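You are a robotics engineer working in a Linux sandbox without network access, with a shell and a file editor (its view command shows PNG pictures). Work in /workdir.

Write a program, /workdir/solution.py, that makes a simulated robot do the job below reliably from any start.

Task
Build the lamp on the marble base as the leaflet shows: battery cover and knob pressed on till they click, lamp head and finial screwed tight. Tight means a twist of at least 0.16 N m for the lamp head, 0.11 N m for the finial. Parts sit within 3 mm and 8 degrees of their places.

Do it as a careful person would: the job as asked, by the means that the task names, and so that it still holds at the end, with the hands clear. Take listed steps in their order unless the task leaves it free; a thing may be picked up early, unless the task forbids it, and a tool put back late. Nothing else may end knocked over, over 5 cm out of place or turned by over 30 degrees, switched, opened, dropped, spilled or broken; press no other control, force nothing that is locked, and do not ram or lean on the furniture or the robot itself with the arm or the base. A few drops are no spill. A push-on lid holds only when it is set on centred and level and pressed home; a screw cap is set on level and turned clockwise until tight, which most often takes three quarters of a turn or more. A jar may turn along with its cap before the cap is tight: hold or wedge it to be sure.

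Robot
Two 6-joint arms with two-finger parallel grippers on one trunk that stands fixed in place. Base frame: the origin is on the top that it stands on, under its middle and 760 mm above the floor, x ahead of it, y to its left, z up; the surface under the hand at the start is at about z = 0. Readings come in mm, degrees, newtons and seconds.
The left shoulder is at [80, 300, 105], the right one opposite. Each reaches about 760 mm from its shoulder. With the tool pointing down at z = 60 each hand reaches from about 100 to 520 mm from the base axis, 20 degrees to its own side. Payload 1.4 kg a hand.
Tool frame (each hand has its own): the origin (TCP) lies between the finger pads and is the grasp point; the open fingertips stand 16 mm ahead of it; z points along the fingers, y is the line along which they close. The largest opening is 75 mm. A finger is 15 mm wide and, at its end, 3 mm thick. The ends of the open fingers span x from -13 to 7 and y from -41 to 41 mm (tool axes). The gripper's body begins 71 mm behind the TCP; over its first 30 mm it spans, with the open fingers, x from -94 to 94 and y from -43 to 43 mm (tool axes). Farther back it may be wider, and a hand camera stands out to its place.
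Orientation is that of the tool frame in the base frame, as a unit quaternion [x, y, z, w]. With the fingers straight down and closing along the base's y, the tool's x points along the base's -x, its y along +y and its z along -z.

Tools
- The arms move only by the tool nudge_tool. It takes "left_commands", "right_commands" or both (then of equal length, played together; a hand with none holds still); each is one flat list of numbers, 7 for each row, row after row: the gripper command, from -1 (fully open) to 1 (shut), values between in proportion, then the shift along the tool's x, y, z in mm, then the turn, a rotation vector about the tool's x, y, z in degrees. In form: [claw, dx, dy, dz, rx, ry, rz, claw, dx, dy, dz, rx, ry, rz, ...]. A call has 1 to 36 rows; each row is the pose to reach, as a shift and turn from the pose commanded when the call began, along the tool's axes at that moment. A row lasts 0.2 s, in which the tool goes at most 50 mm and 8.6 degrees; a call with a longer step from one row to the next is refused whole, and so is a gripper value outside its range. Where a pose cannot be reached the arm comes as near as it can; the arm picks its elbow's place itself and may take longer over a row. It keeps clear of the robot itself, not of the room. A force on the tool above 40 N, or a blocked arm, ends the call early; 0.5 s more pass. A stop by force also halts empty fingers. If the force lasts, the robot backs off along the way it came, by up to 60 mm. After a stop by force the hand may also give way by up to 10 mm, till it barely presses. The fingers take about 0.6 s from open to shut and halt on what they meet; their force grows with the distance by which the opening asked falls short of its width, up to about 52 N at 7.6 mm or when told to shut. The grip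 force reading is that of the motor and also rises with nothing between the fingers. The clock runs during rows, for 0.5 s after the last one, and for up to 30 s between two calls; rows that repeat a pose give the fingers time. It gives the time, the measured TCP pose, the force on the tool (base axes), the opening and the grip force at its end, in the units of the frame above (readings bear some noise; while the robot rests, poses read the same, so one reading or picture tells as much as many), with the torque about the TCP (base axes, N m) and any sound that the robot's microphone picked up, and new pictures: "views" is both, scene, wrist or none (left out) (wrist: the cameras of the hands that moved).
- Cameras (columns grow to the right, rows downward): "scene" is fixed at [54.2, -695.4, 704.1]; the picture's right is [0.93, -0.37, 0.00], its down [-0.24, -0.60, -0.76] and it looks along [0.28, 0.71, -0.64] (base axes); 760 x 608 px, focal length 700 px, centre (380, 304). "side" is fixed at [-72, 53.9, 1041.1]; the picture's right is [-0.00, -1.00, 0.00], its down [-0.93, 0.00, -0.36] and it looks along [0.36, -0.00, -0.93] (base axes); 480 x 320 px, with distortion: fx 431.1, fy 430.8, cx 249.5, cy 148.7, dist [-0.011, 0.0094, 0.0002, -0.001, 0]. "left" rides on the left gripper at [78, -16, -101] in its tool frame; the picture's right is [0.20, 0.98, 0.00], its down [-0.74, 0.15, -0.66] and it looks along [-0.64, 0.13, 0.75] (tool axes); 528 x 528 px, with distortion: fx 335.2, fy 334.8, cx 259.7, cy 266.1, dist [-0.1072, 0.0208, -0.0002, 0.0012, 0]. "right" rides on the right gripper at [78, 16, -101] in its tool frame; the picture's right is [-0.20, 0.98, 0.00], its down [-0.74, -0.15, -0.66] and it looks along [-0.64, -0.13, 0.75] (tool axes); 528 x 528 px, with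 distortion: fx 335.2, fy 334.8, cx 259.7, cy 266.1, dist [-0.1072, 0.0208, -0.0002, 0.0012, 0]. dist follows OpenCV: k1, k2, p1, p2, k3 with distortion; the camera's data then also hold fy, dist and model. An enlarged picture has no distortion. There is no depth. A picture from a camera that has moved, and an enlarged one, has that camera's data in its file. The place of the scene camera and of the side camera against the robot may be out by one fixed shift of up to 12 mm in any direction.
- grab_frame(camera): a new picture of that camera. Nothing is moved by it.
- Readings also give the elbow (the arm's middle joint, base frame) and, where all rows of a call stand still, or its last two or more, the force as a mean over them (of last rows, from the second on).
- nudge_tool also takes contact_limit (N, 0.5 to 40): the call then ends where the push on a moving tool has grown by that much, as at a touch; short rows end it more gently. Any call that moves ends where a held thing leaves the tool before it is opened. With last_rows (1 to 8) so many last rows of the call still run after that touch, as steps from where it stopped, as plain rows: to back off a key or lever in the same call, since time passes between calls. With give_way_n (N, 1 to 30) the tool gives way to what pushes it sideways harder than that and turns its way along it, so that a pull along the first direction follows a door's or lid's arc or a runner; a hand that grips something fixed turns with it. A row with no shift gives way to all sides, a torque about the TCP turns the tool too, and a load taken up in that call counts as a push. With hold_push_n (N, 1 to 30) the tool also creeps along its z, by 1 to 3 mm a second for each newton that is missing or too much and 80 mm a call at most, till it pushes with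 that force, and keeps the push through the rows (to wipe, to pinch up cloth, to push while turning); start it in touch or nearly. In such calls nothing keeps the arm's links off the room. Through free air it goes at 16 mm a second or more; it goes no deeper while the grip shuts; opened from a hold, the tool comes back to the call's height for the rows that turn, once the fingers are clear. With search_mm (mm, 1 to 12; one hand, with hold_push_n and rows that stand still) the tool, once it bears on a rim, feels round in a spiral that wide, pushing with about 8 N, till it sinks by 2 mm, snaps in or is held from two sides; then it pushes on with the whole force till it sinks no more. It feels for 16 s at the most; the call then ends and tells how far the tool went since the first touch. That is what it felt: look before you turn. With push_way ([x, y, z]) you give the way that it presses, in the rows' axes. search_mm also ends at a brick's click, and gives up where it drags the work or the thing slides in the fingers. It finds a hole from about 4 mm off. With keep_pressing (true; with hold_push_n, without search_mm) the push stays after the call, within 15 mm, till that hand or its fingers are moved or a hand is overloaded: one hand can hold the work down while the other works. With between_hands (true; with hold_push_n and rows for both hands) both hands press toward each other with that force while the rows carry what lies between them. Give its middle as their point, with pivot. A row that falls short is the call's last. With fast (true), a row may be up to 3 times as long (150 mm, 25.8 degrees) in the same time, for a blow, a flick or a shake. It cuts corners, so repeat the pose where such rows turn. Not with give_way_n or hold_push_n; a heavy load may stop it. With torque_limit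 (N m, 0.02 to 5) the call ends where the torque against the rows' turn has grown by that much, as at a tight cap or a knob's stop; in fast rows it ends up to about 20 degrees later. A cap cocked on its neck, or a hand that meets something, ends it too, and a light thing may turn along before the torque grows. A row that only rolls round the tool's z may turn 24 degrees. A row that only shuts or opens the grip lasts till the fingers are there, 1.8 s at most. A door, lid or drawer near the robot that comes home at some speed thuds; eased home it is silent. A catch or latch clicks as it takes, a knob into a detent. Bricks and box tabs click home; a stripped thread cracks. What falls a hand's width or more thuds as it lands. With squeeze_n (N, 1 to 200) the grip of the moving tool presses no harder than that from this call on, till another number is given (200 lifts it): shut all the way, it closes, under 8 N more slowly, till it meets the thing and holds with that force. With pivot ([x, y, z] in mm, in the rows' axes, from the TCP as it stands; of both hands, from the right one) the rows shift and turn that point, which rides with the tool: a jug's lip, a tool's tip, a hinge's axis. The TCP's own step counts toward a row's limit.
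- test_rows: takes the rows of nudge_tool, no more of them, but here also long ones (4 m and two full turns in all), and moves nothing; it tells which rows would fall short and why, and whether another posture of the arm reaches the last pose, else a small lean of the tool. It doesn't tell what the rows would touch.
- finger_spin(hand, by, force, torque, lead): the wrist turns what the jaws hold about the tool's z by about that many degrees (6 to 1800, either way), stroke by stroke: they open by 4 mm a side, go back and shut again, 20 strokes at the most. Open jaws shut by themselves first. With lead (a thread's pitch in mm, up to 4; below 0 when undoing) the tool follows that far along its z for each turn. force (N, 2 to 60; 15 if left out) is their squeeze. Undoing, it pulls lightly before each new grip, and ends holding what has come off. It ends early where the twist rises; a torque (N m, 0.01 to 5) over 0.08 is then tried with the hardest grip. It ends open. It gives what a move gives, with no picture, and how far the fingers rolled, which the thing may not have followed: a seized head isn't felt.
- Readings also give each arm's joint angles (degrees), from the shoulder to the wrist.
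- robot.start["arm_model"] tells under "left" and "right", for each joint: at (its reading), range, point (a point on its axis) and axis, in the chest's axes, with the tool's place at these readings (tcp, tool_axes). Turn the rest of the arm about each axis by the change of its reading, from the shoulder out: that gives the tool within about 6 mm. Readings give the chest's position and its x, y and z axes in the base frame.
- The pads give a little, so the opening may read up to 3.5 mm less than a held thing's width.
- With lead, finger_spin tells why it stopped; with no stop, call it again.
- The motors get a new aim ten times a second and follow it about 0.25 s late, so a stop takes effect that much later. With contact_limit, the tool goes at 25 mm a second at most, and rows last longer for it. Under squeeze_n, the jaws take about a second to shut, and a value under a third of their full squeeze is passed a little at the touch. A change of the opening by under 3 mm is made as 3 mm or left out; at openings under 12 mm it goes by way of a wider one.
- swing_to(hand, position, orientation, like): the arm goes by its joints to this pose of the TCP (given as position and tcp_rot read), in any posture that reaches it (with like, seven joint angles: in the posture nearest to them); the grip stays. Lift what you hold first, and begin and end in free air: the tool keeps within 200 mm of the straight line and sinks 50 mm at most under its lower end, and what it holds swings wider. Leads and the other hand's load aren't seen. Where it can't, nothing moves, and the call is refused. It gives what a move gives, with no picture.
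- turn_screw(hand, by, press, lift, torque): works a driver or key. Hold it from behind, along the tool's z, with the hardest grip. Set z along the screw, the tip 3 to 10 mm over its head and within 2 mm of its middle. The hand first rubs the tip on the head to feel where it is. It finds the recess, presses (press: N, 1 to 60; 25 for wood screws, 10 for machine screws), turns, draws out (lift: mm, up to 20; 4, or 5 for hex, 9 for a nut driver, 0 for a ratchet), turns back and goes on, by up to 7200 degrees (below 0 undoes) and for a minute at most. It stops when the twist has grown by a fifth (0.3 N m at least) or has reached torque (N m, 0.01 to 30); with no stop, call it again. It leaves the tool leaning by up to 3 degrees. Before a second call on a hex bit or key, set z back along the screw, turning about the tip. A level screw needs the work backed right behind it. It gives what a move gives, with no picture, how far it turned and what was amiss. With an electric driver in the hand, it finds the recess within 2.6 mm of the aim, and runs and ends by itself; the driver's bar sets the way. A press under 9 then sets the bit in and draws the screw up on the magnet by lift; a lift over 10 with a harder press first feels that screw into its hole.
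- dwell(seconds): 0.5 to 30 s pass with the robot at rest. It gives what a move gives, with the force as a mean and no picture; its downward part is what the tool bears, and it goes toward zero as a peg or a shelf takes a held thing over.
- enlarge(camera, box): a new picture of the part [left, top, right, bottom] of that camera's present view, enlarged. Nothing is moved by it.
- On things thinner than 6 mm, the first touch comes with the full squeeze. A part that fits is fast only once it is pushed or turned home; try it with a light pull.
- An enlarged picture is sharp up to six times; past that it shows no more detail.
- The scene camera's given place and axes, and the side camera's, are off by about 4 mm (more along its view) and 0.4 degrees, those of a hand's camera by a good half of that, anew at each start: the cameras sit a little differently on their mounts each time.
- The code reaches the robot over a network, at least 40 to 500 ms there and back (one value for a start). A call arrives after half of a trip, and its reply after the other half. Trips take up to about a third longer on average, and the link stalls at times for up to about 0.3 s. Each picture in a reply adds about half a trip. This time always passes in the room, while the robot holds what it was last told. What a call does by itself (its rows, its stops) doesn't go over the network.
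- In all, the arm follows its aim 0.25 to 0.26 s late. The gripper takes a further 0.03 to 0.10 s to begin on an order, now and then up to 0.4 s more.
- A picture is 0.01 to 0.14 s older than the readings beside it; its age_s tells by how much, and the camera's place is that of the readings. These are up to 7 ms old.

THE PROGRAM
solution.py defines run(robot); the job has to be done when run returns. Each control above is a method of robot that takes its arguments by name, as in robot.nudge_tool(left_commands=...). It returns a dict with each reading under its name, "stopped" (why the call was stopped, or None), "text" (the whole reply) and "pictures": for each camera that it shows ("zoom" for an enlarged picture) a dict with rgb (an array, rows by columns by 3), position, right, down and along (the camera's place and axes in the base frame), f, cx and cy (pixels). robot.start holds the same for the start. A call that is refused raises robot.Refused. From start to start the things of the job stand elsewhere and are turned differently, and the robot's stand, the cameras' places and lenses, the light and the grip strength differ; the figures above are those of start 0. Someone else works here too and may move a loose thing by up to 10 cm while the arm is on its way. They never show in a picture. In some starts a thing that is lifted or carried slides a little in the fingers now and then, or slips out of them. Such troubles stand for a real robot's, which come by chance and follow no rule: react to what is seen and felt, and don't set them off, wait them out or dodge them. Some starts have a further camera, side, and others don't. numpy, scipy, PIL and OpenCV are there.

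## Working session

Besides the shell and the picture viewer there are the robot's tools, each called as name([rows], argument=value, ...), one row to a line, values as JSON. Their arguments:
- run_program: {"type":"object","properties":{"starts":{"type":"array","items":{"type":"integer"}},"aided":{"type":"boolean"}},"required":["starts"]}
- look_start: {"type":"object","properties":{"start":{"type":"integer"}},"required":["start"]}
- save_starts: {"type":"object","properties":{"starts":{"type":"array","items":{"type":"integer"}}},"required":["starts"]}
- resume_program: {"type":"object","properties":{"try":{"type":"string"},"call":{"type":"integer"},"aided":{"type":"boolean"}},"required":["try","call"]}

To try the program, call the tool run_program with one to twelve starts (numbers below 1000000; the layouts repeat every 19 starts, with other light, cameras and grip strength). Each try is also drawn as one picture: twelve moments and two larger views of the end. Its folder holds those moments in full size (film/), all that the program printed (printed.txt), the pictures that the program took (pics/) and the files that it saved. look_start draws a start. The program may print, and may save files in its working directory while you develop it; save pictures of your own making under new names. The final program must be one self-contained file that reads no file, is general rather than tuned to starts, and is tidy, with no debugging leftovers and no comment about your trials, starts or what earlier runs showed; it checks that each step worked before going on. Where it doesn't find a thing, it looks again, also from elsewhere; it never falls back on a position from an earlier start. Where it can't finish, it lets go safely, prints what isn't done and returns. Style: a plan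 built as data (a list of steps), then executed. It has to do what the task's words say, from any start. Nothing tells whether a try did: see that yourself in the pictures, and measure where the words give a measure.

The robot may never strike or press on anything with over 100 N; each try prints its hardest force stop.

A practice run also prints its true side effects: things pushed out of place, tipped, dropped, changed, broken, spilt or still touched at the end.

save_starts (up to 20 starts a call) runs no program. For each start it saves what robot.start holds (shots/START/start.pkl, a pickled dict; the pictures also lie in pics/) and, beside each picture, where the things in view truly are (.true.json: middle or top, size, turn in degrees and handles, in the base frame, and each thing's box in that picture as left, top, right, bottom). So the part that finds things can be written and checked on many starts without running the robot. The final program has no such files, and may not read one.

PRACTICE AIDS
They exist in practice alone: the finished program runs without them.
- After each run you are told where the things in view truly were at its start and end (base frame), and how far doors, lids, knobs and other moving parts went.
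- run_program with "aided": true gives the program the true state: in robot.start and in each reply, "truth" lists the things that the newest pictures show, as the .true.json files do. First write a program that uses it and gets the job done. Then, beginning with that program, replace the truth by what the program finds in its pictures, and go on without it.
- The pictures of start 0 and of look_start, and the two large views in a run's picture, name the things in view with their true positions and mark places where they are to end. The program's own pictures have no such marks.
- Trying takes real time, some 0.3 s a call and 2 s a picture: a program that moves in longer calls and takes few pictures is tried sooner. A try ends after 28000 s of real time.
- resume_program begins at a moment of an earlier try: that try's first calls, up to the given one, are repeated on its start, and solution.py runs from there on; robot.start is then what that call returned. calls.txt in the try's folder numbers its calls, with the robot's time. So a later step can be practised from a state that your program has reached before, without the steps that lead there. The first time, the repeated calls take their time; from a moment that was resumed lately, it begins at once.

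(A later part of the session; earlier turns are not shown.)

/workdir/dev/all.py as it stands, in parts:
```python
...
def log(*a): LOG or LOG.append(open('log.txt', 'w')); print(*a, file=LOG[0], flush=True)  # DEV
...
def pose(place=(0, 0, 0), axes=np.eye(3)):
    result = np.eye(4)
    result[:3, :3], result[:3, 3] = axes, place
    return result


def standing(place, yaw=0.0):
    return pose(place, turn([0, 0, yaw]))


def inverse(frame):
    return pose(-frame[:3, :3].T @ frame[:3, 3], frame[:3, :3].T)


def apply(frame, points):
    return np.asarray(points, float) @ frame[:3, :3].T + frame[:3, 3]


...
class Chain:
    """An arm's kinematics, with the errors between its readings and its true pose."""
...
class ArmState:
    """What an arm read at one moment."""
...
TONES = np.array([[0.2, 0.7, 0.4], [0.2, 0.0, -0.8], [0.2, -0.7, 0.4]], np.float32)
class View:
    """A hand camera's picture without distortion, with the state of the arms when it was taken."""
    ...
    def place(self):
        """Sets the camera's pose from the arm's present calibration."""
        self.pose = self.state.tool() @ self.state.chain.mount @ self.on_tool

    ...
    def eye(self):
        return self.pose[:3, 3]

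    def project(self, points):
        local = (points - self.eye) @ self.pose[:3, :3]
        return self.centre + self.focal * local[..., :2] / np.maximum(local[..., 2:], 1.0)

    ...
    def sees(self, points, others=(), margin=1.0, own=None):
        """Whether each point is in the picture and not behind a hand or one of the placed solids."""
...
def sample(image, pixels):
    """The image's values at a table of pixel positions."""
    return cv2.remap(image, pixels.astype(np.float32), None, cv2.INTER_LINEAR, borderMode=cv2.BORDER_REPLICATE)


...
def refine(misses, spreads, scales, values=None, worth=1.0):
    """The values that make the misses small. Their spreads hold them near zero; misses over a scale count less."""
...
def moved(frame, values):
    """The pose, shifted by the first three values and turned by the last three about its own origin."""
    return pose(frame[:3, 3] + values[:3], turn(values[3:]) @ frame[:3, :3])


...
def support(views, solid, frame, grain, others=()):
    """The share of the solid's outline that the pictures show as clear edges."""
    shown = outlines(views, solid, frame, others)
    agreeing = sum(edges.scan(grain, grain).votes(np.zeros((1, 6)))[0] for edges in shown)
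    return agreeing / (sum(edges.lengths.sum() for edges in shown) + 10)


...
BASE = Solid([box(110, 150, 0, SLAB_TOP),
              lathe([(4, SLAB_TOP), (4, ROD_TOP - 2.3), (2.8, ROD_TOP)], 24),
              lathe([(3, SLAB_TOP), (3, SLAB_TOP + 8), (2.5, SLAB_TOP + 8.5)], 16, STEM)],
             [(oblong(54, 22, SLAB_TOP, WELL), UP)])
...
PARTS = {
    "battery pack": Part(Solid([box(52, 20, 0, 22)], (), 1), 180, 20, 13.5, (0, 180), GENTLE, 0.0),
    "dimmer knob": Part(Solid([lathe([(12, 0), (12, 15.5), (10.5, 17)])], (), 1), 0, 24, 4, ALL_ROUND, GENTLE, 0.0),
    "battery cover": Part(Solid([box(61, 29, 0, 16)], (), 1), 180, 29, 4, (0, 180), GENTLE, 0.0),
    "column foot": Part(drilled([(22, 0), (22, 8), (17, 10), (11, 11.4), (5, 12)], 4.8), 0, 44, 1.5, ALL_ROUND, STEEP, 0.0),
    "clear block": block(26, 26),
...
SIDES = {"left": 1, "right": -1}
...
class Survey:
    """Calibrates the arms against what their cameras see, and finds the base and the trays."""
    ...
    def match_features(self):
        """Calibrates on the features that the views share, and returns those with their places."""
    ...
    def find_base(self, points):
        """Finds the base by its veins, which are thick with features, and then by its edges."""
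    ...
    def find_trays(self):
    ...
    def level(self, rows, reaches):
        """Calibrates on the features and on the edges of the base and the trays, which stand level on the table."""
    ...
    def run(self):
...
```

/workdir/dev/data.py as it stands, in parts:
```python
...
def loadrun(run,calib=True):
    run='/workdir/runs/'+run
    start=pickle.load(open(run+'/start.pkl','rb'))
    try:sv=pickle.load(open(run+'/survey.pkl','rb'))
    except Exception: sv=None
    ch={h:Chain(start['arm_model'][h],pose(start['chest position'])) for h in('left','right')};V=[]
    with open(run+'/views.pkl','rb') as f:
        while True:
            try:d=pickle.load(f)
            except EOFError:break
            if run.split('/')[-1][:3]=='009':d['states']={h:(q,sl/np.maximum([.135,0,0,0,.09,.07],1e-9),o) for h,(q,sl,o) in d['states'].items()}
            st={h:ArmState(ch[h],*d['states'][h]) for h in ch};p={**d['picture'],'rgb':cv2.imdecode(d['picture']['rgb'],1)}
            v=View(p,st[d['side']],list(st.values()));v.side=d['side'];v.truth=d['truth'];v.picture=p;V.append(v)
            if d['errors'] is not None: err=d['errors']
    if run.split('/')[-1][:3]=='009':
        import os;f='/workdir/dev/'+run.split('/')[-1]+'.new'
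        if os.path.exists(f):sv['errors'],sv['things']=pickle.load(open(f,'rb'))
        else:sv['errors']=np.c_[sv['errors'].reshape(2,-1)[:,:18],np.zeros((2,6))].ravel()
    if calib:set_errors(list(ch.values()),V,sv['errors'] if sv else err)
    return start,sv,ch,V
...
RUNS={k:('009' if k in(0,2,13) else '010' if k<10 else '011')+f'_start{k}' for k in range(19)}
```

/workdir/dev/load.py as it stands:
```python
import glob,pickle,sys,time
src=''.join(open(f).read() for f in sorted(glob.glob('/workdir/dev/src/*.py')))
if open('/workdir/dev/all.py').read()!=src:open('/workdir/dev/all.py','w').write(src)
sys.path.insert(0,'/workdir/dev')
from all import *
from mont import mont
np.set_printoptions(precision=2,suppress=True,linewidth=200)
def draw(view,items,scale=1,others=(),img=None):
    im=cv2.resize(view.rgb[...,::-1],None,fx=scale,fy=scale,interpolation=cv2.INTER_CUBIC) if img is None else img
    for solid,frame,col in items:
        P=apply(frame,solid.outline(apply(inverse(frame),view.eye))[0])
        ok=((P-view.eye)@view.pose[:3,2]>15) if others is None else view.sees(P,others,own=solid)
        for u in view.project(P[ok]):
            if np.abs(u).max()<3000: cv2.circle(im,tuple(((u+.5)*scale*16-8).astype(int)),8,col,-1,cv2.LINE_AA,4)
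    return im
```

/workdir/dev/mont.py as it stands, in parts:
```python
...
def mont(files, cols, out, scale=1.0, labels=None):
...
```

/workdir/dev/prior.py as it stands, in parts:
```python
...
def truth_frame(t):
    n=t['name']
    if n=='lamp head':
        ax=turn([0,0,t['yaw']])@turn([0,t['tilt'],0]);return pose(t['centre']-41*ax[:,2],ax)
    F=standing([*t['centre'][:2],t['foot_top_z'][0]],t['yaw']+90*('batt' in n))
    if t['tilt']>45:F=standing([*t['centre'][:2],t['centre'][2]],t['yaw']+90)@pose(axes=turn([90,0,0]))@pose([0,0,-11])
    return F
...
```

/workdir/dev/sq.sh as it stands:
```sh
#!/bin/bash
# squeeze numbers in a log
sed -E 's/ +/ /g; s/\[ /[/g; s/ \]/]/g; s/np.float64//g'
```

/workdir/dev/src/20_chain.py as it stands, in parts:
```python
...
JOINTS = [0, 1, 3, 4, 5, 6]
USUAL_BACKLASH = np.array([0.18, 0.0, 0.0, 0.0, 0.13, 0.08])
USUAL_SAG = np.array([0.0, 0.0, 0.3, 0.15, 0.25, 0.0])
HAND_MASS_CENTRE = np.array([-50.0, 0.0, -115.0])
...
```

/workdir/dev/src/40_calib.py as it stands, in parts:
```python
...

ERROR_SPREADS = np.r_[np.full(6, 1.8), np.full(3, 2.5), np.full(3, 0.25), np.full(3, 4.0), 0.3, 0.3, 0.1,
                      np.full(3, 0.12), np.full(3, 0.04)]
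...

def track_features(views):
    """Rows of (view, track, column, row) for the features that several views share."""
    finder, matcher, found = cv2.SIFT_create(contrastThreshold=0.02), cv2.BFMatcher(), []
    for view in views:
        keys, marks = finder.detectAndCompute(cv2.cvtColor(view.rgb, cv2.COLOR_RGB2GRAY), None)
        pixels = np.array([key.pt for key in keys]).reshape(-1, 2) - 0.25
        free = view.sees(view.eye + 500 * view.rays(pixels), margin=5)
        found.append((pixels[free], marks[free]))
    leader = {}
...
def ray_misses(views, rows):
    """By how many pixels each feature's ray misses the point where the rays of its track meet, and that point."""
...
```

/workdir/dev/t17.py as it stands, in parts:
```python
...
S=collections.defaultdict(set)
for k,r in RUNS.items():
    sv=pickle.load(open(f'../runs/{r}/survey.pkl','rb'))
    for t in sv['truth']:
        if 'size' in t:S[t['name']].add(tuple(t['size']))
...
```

View /workdir/start0/pics/000_scene.png

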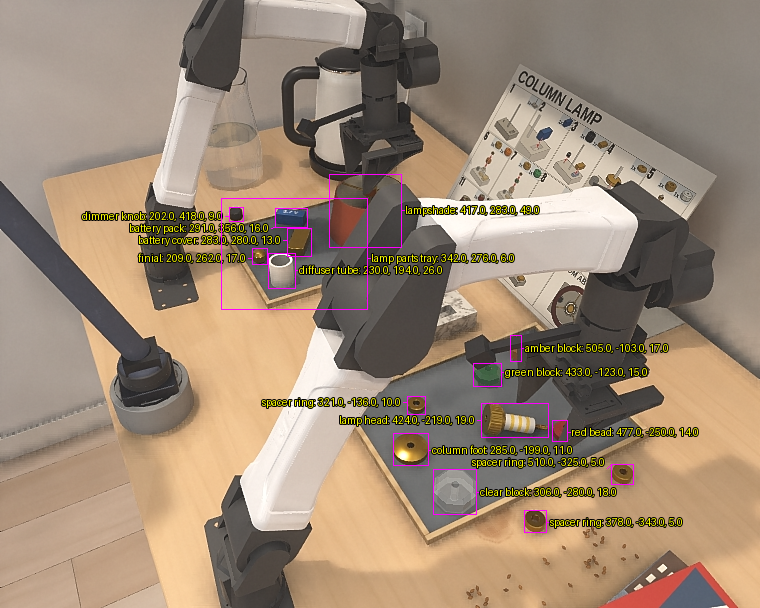

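```bash
cd /workdir/dev && cat gold1.py gold2.py gold3.py t8.py; cat t16.py; ls /workdir/runs /workdir/runs/010_start6
```

```text
"""collect SIFT tracks and sightings of parts (known true places) per layout"""
from prior import *
for k in map(int,sys.argv[1:]):
    start,sv,ch,V=loadrun(RUNS[k]);V=V[:32];rings=iter(['first ring','second ring','third ring']);P={};dup=set()
    names=[t['name'] for t in sv['truth']]
    for t in sv['truth']:
        if t['name'] in PARTS and names.count(t['name'])==1:P[t['name']]=truth_frame(t)
        elif t['name']=='spacer ring' and names.count(t['name'])==3:P[next(rings)]=truth_frame(t)
    D=[]
    for n in [n for n in('column foot','diffuser tube','battery cover','first ring','third ring','finial') if n in P]:
        F=P[n];S=PARTS[n].solid;near=[v for v in V[2:] if v.sees(F[None,:3,3],margin=20)[0]]
        if near:D.append((max([search(near,S,shifted(F,[x,y,0]),[6,6,0,0,0,0],2) for x in(-12,0,12) for y in(-12,0,12)],key=lambda F:support(near,S,F,2))-F)[:3,3])
    d=np.median(D,0);oth=[(PARTS[n].solid,shifted(F,d)) for n,F in P.items()]+[(BASE,sv['things']['base'])];obs=[]
    for i,v in enumerate(V[2:]):
        for j,(n,F0) in enumerate(P.items()):
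            S=PARTS[n].solid;F=shifted(F0,d);pts=apply(F,S.outline(apply(inverse(F),v.eye))[0]);dist=np.linalg.norm(F[:3,3]-v.eye)
            if dist>520 or v.sees(pts,oth,4,S).mean()<.75:continue
            ax=v.pose[:3,:3];g=max(1.2,dist/300)
            F1=search([v],S,F,[10,10,0,0,0,0],g,oth,ax)
            try:F1=fit([v],S,F1,[3,3,2,0,0,0],[2*g,1.3*g,g],oth,None,ax)
            except Trouble:continue
            s=support([v],S,F1,g/2,oth)
            if s>.45:obs.append((i,j,*v.project(apply(F1,S.middle)),s))
    rows=track_features(V[2:])
    pickle.dump(dict(rows=rows,obs=np.array(obs),X=np.array([apply(F,PARTS[n].solid.middle) for n,F in P.items()]),names=list(P),d=d,
        views=[dict(side=v.side,q=v.state.q,slack=v.state.slack,on_tool=v.on_tool,pose=v.pose,focal=v.focal,centre=v.centre) for v in V[2:]],
        model={h:start['arm_model'][h] for h in ch},chest=start['chest position']),open(f'gold/{k}.pkl','wb'))
    print(k,d,len(obs),len(rows),flush=True)
"""free-view bundle adjustment anchored on the truth -> true camera poses with information matrix"""
from load import *
import types
def mk(d):
    v=types.SimpleNamespace(**d);v.eye=v.pose[:3,3];v.rays=lambda px:View.rays(v,px);v.project=lambda p:View.project(v,p);return v
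for k in map(int,sys.argv[1:]):
    D=pickle.load(open(f'gold/{k}.pkl','rb'));V=[mk(d) for d in D['views']];rows=D['rows'];obs=D['obs'];X=D['X'];n=len(V)
    P0=[shifted(v.pose,-D['d']) for v in V]
    def place(x):
        for v,P,y in zip(V,P0,x[:6*n].reshape(-1,6)):v.pose=moved(P,y);v.eye=v.pose[:3,3]
    def res(x):
        place(x);Y=X+x[6*n:].reshape(-1,3)
        return np.r_[ray_misses(V,rows)[0].ravel()*1.0,np.concatenate([V[int(i)].project(Y[int(j)])-u for i,j,*u,s in obs])*.6]
    x=np.zeros(6*n+X.size);sp=np.r_[np.tile([8,8,8,1.5,1.5,1.5],n),np.tile([.3,.3,.15],len(X))]
    x=refine(res,sp,[4,2,1,.6,.4,.3,.3,.3],x,1.0)
    r=res(x);J=np.array([(res(x+1e-4*e)-r)/1e-4 for e in np.eye(len(x))]).T;res(x)
    w=1/(.3**2+r**2)*(np.abs(r)<1.2);H=J.T@(w[:,None]*J)+np.diag(np.r_[np.zeros(6*n),1/sp[6*n:]**2])
    Hs=H[:6*n,:6*n]-H[:6*n,6*n:]@np.linalg.solve(H[6*n:,6*n:],H[6*n:,:6*n]);sd=np.sqrt(np.diag(np.linalg.inv(Hs+np.diag(1/sp[:6*n]**2)))).reshape(-1,6)
    m=3*len(rows);print(k,'sift',np.median(np.abs(r[:m])).round(3),'parts px',np.percentile(np.abs(r[m:])/.6,[50,80,95]),'sd',np.median(sd,0),flush=True)
    D['true']=[v.pose for v in V];D['H']=Hs;pickle.dump(D,open(f'gold/{k}.pkl','wb'))
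from load import *
import scipy.linalg as sl
def design(k):
    """linear model around the fitted offsets: residual (true - model) and named columns"""
    D=pickle.load(open(f'gold/{k}.pkl','rb'));n=len(D['views']);ch={h:Chain(D['model'][h],pose(D['chest'])) for h in SIDES}
    Hm=D['H']+1e-6*np.eye(6*n);C=np.linalg.inv(Hm)+np.diag(np.tile([.1,.1,.1,.02,.02,.02],n)**2);W=np.linalg.inv(np.linalg.cholesky(C))
    off={h:np.zeros(6) for h in SIDES}
    for it in range(3):
        r=np.zeros((n,6));cols={}
        def put(name,i,c):cols.setdefault(name,np.zeros((n,6)))[i]=c
        for i,(v,T) in enumerate(zip(D['views'],D['true'])):
            h=v['side'];c=ch[h];q=v['q'];tool,pts,ax=c.frames(q+off[h]);cam=tool@v['on_tool'];e=cam[:3,3];r[i]=np.r_[(T-cam)[:3,3],turn_of(T@inverse(cam))]
            J=c.jacobian(q+off[h],e);R=tool[:3,:3]
            hand=apply(tool,HAND_MASS_CENTRE);tq=lambda p:(np.cross(p-pts,-UP)*ax).sum(1)/100
            t=tq(hand)+np.array([1,1,1,0,0,0])*(.5*tq(pts[3])+.5*tq((pts[2]+pts[3])/2))+np.array([1,1,0,0,0,0])*(.8*tq(pts[2]))
            for j in range(6):
                put(('off',h,j),i,J[:,j]);put(('sag',h,j),i,J[:,j]*t[j]);put(('back',h,j),i,-J[:,j]*v['slack'][j]);put(('scale',h,j),i,J[:,j]*(q[j]-[0,20,90,45,90,0][j])/100)
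                a1=unit(np.cross(ax[j],ax[j-1] if j and abs(ax[j]@ax[j-1])<.5 else (pts[j]-pts[j-1] if j else np.array([1.,0,0]))));a2=np.cross(ax[j],a1)
                if j:
                  for b,a in enumerate((a1,a2)):put(('tilt',h,2*j+b),i,np.r_[np.radians(np.cross(a,e-pts[j])),a]);put(('sh',h,2*j+b),i,np.r_[a,0,0,0])
                for N in(1,2,3,4):
                  for b,fn in enumerate((np.sin,np.cos)):put((f'h{N}',h,2*j+b),i,J[:,j]*fn(np.radians(N*q[j])))
                put(('sign',h,j),i,J[:,j]*np.tanh(t[j]*10))
            for a in range(3):
                put(('mt',h,a),i,np.r_[R[:,a],0,0,0]);put(('mr',h,a),i,np.r_[0,0,0,R[:,a]]);E=np.eye(3)[a]
                put(('st',h,a),i,np.r_[E,0,0,0]);put(('sr',h,a),i,np.r_[np.radians(np.cross(E,e-pts[0])),E])
                put(('gt','b',a),i,np.r_[E,0,0,0]);put(('gr','b',a),i,np.r_[np.radians(np.cross(E,e)),E])
            put(('len',h,0),i,np.r_[unit(pts[2]-pts[1]),0,0,0]);put(('len',h,1),i,np.r_[unit(pts[3]-pts[2]),0,0,0])
        if it<2:
            names=[nm for nm in cols if nm[0] in('off','mt','mr')];x=solve(W,r,cols,names,off)[0]
            for nm,y in zip(names,x):
                if nm[0]=='off':off[nm[1]][nm[2]]+=y
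    return W,r,cols,off
SP=dict(off=2,mt=2.5,mr=.3,sag=.3,back=.2,scale=.5,sign=.2,st=5,sr=.3,gt=8,gr=.5,len=2,tilt=.3,sh=1.5,h1=.7,h2=.5,h3=.3,h4=.2)
def solve(W,r,cols,names,off,SP=SP):
    A=W@np.array([cols[nm].ravel() for nm in names]).T;b=W@r.ravel();sp=np.array([SP[nm[0]] for nm in names]);x0=np.array([off[nm[1]][nm[2]] if nm[0]=='off' else 0 for nm in names])
    N=A.T@A+np.diag(1/sp**2);x=np.linalg.solve(N,A.T@b-x0/sp**2);chi=((b-A@x)**2).sum()+(((x+x0)/sp)**2).sum()
    return x,chi,chi+np.linalg.slogdet(N*np.outer(sp,sp))[1],np.sqrt(np.diag(np.linalg.inv(N)))
if __name__=='__main__':
    K=[0,1,2,3,4,5,6,8,9,10,11,13,14,16,17,18];DS={k:design(k) for k in K};pickle.dump(DS,open('gold/ds.pkl','wb'))
from data import *
class R: pass
def survey(run,n=30):
    start,sv,ch,V=loadrun(run);rig=R();rig.things={'base':(BASE,sv['things']['base'])};rig.arms={h:R() for h in ch}
    for h in ch:rig.arms[h].chain=ch[h]
    s=Survey(rig);s.views=V[2:2+n];s.errors=sv['errors']
    import os
    if not os.path.exists(run+'.npy'):np.save(run+'.npy',s.match_features()[0])
    return s,np.load(run+'.npy'),sv,V
if __name__=='__main__':
    s,rows,sv,V=survey('009_start0');s.level(rows,[4,2,1.5]);print(s.errors.reshape(2,-1),s.rig.things['base'][1][:3,3]);T=sv['things']
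    ims=[]
    for side in('left','right'):
      F=T[side+' tray']
      for cx,cy in((-160,115),(-160,-115),(160,-115 if side=='left' else 115)):
        for z in(7,9,11,13):
          g=np.stack(np.meshgrid(np.arange(-20,20,1/6),np.arange(-20,20,1/6)),-1);P=apply(F,np.dstack([g+[cx,cy],np.full(g.shape[:2],z)]));acc=[]
          c=P[120,120]
          for v in s.views:
            if v.sees(c[None],margin=15)[0] and np.linalg.norm(v.eye-c)<380:acc.append(sample(v.rgb,v.project(P)))
          im=np.ascontiguousarray(np.mean(acc,0).astype(np.uint8)[...,::-1])
          for k in range(0,240,30):im[k,::4]=0;im[::4,k]=0
          ims.append(im)
    mont(ims,8,'m.png')
from data import *
exec(open('harness.py').read())
class Fake:
    Refused=Exception
def offline(ck):
    A.keep=lambda *a:None
    ck=pickle.load(open(ck,'rb'));Arm.swing=lambda s,q:setattr(s,'q',q)
    return restore(Fake(),ck)
if __name__=='__main__':
  for k in sys.argv[1:]:
    rig=offline(f'ck/L{k}.pkl');b=Builder(rig)
    for step in PLAN:
        t0=time.time();known={};H=b.hands.holds(step.name,b.things[step.name][1]);ways=[(h,*b.best_yaw(step,h,known)) for h in H]
        ok=[w for w in ways if w[2]>-np.inf];s=''
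        if ok:h,yaw,w=max(ok,key=lambda w:w[0].worth+w[2]);s=f'{h.arm.side} tilt {180-lean_of(h.grip):.0f} worth {h.worth:.1f} {w:.1f}'
        print(k,step.name,len(H),len(ok),s,round(time.time()-t0,1));b.things[step.name]=PARTS[step.name].solid,b.seat(step)
/workdir/runs:
002_start5
003_start5
004_start5
005_start5
006_start0
006_start5
007_start5
008_start5
009_start0
009_start13
009_start2
010_start1
010_start3
010_start4
010_start5
010_start6
010_start7
010_start8
010_start9
011_start10
011_start11
011_start12
011_start14
011_start15
011_start16
011_start17
011_start18
012_start6

/workdir/runs/010_start6:
calls.txt
film
film.png
log.txt
pics
printed.txt
solution.py
start.pkl
survey.pkl
views.pkl
```

```bash
cd /workdir/dev && python3 - <<'E'
import re
p='src/40_calib.py';s=open(p).read()
old=s[s.index('ERROR_SPREADS ='):s.index('def track_features')]
new='''# For each arm: its joint offsets, camera mount, stand, sag and backlash, as they usually are and as they spread.
USUAL_ERRORS = np.r_[np.zeros(12), 3, 0, -4, 0, -1, 0, USUAL_SAG[2:5], USUAL_BACKLASH]
ERROR_SPREADS = np.r_[2.5, 1.2, 2.5, 2.5, 2.5, 3.5, np.full(3, 2.5), np.full(3, 0.3), 7, 4, 3, 0.25, 0.4, 0.1,
                      0.3, 0.15, 0.3, np.full(6, 0.04)]


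def set_errors(chains, views, values):
    """Gives each chain its errors, which are the usual ones and these values."""
    for chain, own in zip(chains, USUAL_ERRORS + values.reshape(len(chains), -1)):
        foot = pose(chain.points[0])
        chain.offsets = own[:6]
        chain.mount = moved(np.eye(4), own[6:12])
        chain.stand = moved(foot, own[12:18]) @ inverse(foot)
        chain.sag = np.r_[0, 0, own[18:21], 0]
        chain.backlash = own[21:]
    for view in views:
        view.place()


'''
open(p,'w').write(s.replace(old,new))
p='src/20_chain.py';s=open(p).read()
s=s.replace('USUAL_BACKLASH = np.array([0.18, 0.0, 0.0, 0.0, 0.13, 0.08])','USUAL_BACKLASH = np.array([0.16, 0.05, 0.04, 0.05, 0.11, 0.07])')
s=s.replace('USUAL_SAG = np.array([0.0, 0.0, 0.3, 0.15, 0.25, 0.0])','USUAL_SAG = np.array([0.0, 0.0, 0.6, 0.0, 0.7, 0.0])')
open(p,'w').write(s)
E
cat > c1.py <<'E'
"""offline re-calibration of the stored surveys with the present source; judged on the part sightings"""
from data import *
import os
class R: pass
def recal(k):
    start,sv,ch,V=loadrun(RUNS[k],False);D=pickle.load(open(f'gold/{k}.pkl','rb'))
    rig=R();rig.things={'base':(BASE,sv['things']['base'])};rig.arms={h:R() for h in ch}
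    for h in ch:rig.arms[h].chain=ch[h]
    s=Survey(rig);s.views=V[2:32];A.track_features=lambda v:D['rows']
    rows,points=s.match_features();s.find_base(points);s.level(rows,[4,2.5]);s.find_trays();s.level(rows,[3,2,1.5])
    return start,sv,ch,V,s,D
def judge(V,D):
    obs=D['obs'];X=D['X'];oi,oj=obs[:,0].astype(int),obs[:,1].astype(int)
    def res(x):
        Y=apply(standing([x[0],x[1],0],x[2]),X)
        return np.concatenate([(V[i].project(Y[j])-u)*np.linalg.norm(Y[j]-V[i].eye)/335 for i,j,u in zip(oi,oj,obs[:,2:4])])
    x=refine(res,[20,20,3],[5,3,2,1,1]);return x,np.percentile(np.linalg.norm(res(x).reshape(-1,2),axis=1),[50,80,95])
if __name__=='__main__':
  for k in map(int,sys.argv[1:]):
    t0=time.time();start,sv,ch,V,s,D=recal(k);x,p=judge(V[2:],D)
    os.makedirs('cal',exist_ok=True);pickle.dump((s.errors,{n:f for n,(_,f) in s.rig.things.items()}),open(f'cal/{k}.pkl','wb'))
    print(k,x,p,'sift',np.median(np.abs(ray_misses(s.views,D['rows'])[0])).round(2),[round(support(s.views,*t,1),2) for t in s.rig.things.values()],round(time.time()-t0),flush=True)
E
export OMP_NUM_THREADS=1; python3 -c "import load"; (python3 c1.py 0 1 2 3 4 5 6 7 8 > a.txt 2>&1 &  python3 c1.py 9 10 11 12 13 14 15 16 17 18 > b.txt 2>&1; wait); cat a.txt b.txt
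```

```text
Still running in the background as job /tmp/bash_jobs.1000/2b51214f0052 (pid 3916).
```

```bash
cd /workdir/dev; cat a.txt b.txt; ps aux | grep c1.py | head
```

```text
0 [ 1.41 -0.27 -0.97] [1.01 2.97 4.51] sift 0.14 [np.float64(0.63), np.float64(0.54), np.float64(0.7)] 63
1 [-6.62  2.21 -0.87] [0.82 1.93 3.1 ] sift 0.12 [np.float64(0.63), np.float64(0.55), np.float64(0.68)] 52
2 [12.52 -1.52  0.16] [1.39 2.63 3.47] sift 0.18 [np.float64(0.62), np.float64(0.56), np.float64(0.7)] 63
3 [6.26 0.21 0.72] [1.4  2.95 4.12] sift 0.17 [np.float64(0.62), np.float64(0.55), np.float64(0.68)] 59
4 [4.82 0.77 0.48] [1.35 2.15 2.88] sift 0.17 [np.float64(0.63), np.float64(0.54), np.float64(0.65)] 61
5 [13.47  0.03  0.85] [1.48 2.73 3.8 ] sift 0.16 [np.float64(0.62), np.float64(0.54), np.float64(0.67)] 76
6 [-8.42  2.19  0.32] [0.97 2.64 3.96] sift 0.12 [np.float64(0.62), np.float64(0.57), np.float64(0.69)] 71
7 [-2.1  -5.5   2.37] [1.2  2.14 3.2 ] sift 0.18 [np.float64(0.63), np.float64(0.5), np.float64(0.7)] 66
8 [-1.01 -0.88  1.76] [1.79 3.25 6.02] sift 0.28 [np.float64(0.61), np.float64(0.54), np.float64(0.68)] 69
9 [-2.01 -1.22  0.83] [0.78 1.74 3.15] sift 0.15 [np.float64(0.63), np.float64(0.55), np.float64(0.69)] 61
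10 [-6.34  0.87 -1.31] [1.61 2.3  4.37] sift 0.16 [np.float64(0.63), np.float64(0.57), np.float64(0.68)] 60
11 [5.   0.36 0.26] [1.32 2.79 3.56] sift 0.14 [np.float64(0.63), np.float64(0.55), np.float64(0.68)] 71
12 [ 7.48 -0.06 -1.2 ] [1.08 2.98 4.66] sift 0.13 [np.float64(0.64), np.float64(0.58), np.float64(0.71)] 62
13 [ 3.3  -4.84  0.69] [1.27 1.89 2.6 ] sift 0.16 [np.float64(0.62), np.float64(0.56), np.float64(0.69)] 63
14 [-0.32  0.5   0.16] [1.45 2.77 4.03] sift 0.11 [np.float64(0.63), np.float64(0.54), np.float64(0.7)] 73
15 [ 4.3  -3.96  2.04] [1.13 2.32 3.66] sift 0.16 [np.float64(0.63), np.float64(0.56), np.float64(0.73)] 62
16 [ 5.28 -4.78 -0.79] [1.14 2.54 4.23] sift 0.16 [np.float64(0.63), np.float64(0.52), np.float64(0.7)] 63
17 [ 4.78  1.86 -0.12] [1.05 2.79 3.88] sift 0.14 [np.float64(0.62), np.float64(0.56), np.float64(0.67)] 71
18 [-5.36  2.76 -1.27] [1.11 2.7  4.42] sift 0.15 [np.float64(0.63), np.float64(0.56), np.float64(0.65)] 69
agent     4046  0.0  0.0   4320  2632 ?        S    17:01   0:00 grep c1.py
```

```bash
cd /workdir/dev && cat > c2.py <<'E'
from c1 import *
from gold6 import mk
def views_of(k,errors=None):
    D=pickle.load(open(f'gold/{k}.pkl','rb'));ch={h:Chain(D['model'][h],pose(D['chest'])) for h in SIDES};V=[]
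    for d in D['views']:
        v=View.__new__(View);v.__dict__.update(d);v.state=ArmState(ch[d['side']],d['q'],d['slack'],75);V.append(v)
    e,T=pickle.load(open(f'cal/{k}.pkl','rb'));set_errors(list(ch.values()),V,e if errors is None else errors);return D,ch,V,e,T
def tri(V,D):
    obs=D['obs'];m,P=ray_misses(V,obs[:,:4]);ok=np.linalg.norm(m,axis=1)<2.5;m,P=ray_misses(V,obs[ok,:4]);j=obs[ok,1].astype(int)
    js=[a for a in np.unique(j) if (j==a).sum()>3];return np.array([P[j==a][0] for a in js]),D['X'][js],np.median(np.linalg.norm(m,axis=1))
if __name__=='__main__':
  for k in range(19):
    D,ch,V,e,T=views_of(k);P,X,m=tri(V,D)
    x=refine(lambda x:(apply(standing([x[0],x[1],0],x[2]),X)-P)[:,:2].ravel(),[20,20,3],[5,3,2,2]);E=P-apply(standing([x[0],x[1],0],x[2]),X)
    L=X[:,1]>T['base'][1,3];s=''
    for g in(L,~L):
        Aa=np.c_[np.ones(g.sum()),(X[g,:2]-X[g,:2].mean(0))/100];c=np.linalg.lstsq(Aa,E[g],rcond=None)[0]
        s+=f' | mean {c[0].round(1)} dz/100 {c[1:,2].round(1)} scale {np.diag(c[1:,:2]).round(1)} rms {np.std(E[g]-Aa@c):.1f}'
    print(k,round(m,2),s)
E
OMP_NUM_THREADS=1 python3 c2.py | ./sq.sh
```

```text
0 0.38 | mean [-0.4 2.4 0.3] dz/100 [-0.3 -0.3] scale [0.5 0.1] rms 0.2 | mean [0.2 -0.8 0.5] dz/100 [-0.3 -0.3] scale [0.4 0.4] rms 0.2
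1 0.33 | mean [-0.1 1.9 0.] dz/100 [-0.7 0.1] scale [0.1 0.4] rms 0.3 | mean [0.1 -0.7 -0.] dz/100 [-0.1 -0.] scale [0.2 0.2] rms 0.2
2 0.59 | mean [-0.2 3.1 -0.5] dz/100 [7.7 6.] scale [-5.5 5.7] rms 0.0 | mean [0.1 -0.4 0.4] dz/100 [-0.1 0.1] scale [0.5 0.3] rms 0.3
3 0.42 | mean [-0.1 2.4 -0.1] dz/100 [-0. -0.3] scale [0.9 0.4] rms 0.5 | mean [0.1 -0.8 0.1] dz/100 [-0.2 -0.2] scale [0.4 0.3] rms 0.3
4 0.52 | mean [-0.1 1.3 0.5] dz/100 [-0.3 -0.2] scale [1.3 0.5] rms 0.3 | mean [0.1 -0.7 -0.2] dz/100 [-1.3 0.2] scale [0.2 0.4] rms 0.4
5 0.29 | mean [-0.2 2.2 -0.5] dz/100 [1.2 0.6] scale [0.3 0.5] rms 0.0 | mean [0.1 -0.3 -0.2] dz/100 [-0.2 -0.5] scale [0.5 0.8] rms 0.5
6 0.32 | mean [-0.3 3.3 -0.3] dz/100 [1.3 -0.1] scale [-0.3 0.5] rms 0.1 | mean [0.1 -0.5 0.3] dz/100 [0.2 -0.2] scale [0.3 0.2] rms 0.3
7 0.39 | mean [0. 0. 0.] dz/100 [0. 0.] scale [0. 0.] rms nan | mean [0.1 -0. -0.1] dz/100 [0.8 0.4] scale [0.6 0.1] rms 0.9
8 0.53 | mean [-0.4 2.2 0.3] dz/100 [0.2 0.1] scale [0.3 0.] rms 0.0 | mean [0.2 -0.6 -1.8] dz/100 [-0.9 2.6] scale [0.5 0.9] rms 1.4
9 0.3 | mean [-0.4 3.4 -1.7] dz/100 [9. 3.6] scale [0.8 -2.8] rms 0.0 | mean [0.1 -0.4 -0.] dz/100 [-0.1 -0.4] scale [0.4 0.4] rms 0.4
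10 0.53 | mean [0. 1.5 -0.4] dz/100 [-1. 2.2] scale [2. 1.3] rms 0.3 | mean [0.1 -1.2 0.] dz/100 [-0.1 0.2] scale [0.4 0.9] rms 0.1
11 0.46 | mean [-0.3 2.5 -0.1] dz/100 [0.4 0.2] scale [0.9 1.6] rms 0.2 | mean [0.1 -0.6 0.] dz/100 [-0.6 -0.8] scale [0.5 0.4] rms 0.3
12 0.36 | mean [-0.3 2.2 -1.3] dz/100 [3.8 -2.9] scale [-1.1 -1.] rms 0.0 | mean [0.1 -0.4 0.] dz/100 [0.3 -0.6] scale [-0.2 0.7] rms 0.2
13 0.31 | mean [-0.1 1.5 -0.2] dz/100 [-0. 0.5] scale [0.8 0.3] rms 0.2 | mean [0.1 -0.6 0.2] dz/100 [-0.2 -0.1] scale [0.5 0.5] rms 0.3
14 0.25 | mean [-0.2 2.6 0.3] dz/100 [0.3 0.2] scale [0.4 0.7] rms 0.4 | mean [0.2 -1. 0.1] dz/100 [-0.5 -0.1] scale [0.5 0.6] rms 0.3
15 0.42 | mean [-0.3 1.8 0.5] dz/100 [0.7 1.4] scale [-0.4 0.6] rms 0.0 | mean [0.3 -0.7 -0.2] dz/100 [0. -0.2] scale [0.5 0.5] rms 0.4
16 0.33 | mean [-0.4 2.6 0.1] dz/100 [-3.1 2.4] scale [0.6 0.4] rms 0.0 | mean [0.2 -0.4 0.1] dz/100 [-0.3 -0.1] scale [0.3 0.6] rms 0.3
17 0.37 | mean [-0.4 2.3 0.1] dz/100 [-0.1 1.7] scale [0.9 -0.1] rms 0.1 | mean [0.2 -0.9 -0.] dz/100 [0.4 -0.3] scale [0.3 0.5] rms 0.2
18 0.43 | mean [0.1 3.1 0.7] dz/100 [-0.2 -1.1] scale [1.3 0.8] rms 0.0 | mean [0. -0.6 -0.3] dz/100 [0. 0.2] scale [0.3 0.7] rms 0.3/workdir/dev/c2.py:17: RuntimeWarning: Mean of empty slice.
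  Aa=np.c_[np.ones(g.sum()),(X[g,:2]-X[g,:2].mean(0))/100];c=np.linalg.lstsq(Aa,E[g],rcond=None)[0]
numpy/_core/_methods.py:136: RuntimeWarning: invalid value encountered in divide
  ret = um.true_divide(
numpy/_core/_methods.py:222: RuntimeWarning: Degrees of freedom <= 0 for slice
  ret = _var(a, axis=axis, dtype=dtype, out=out, ddof=ddof,
numpy/_core/_methods.py:180: RuntimeWarning: invalid value encountered in divide
  arrmean = um.true_divide(arrmean, div, out=arrmean,
numpy/_core/_methods.py:214: RuntimeWarning: invalid value encountered in scalar divide
  ret = ret.dtype.type(ret / rcount)
```

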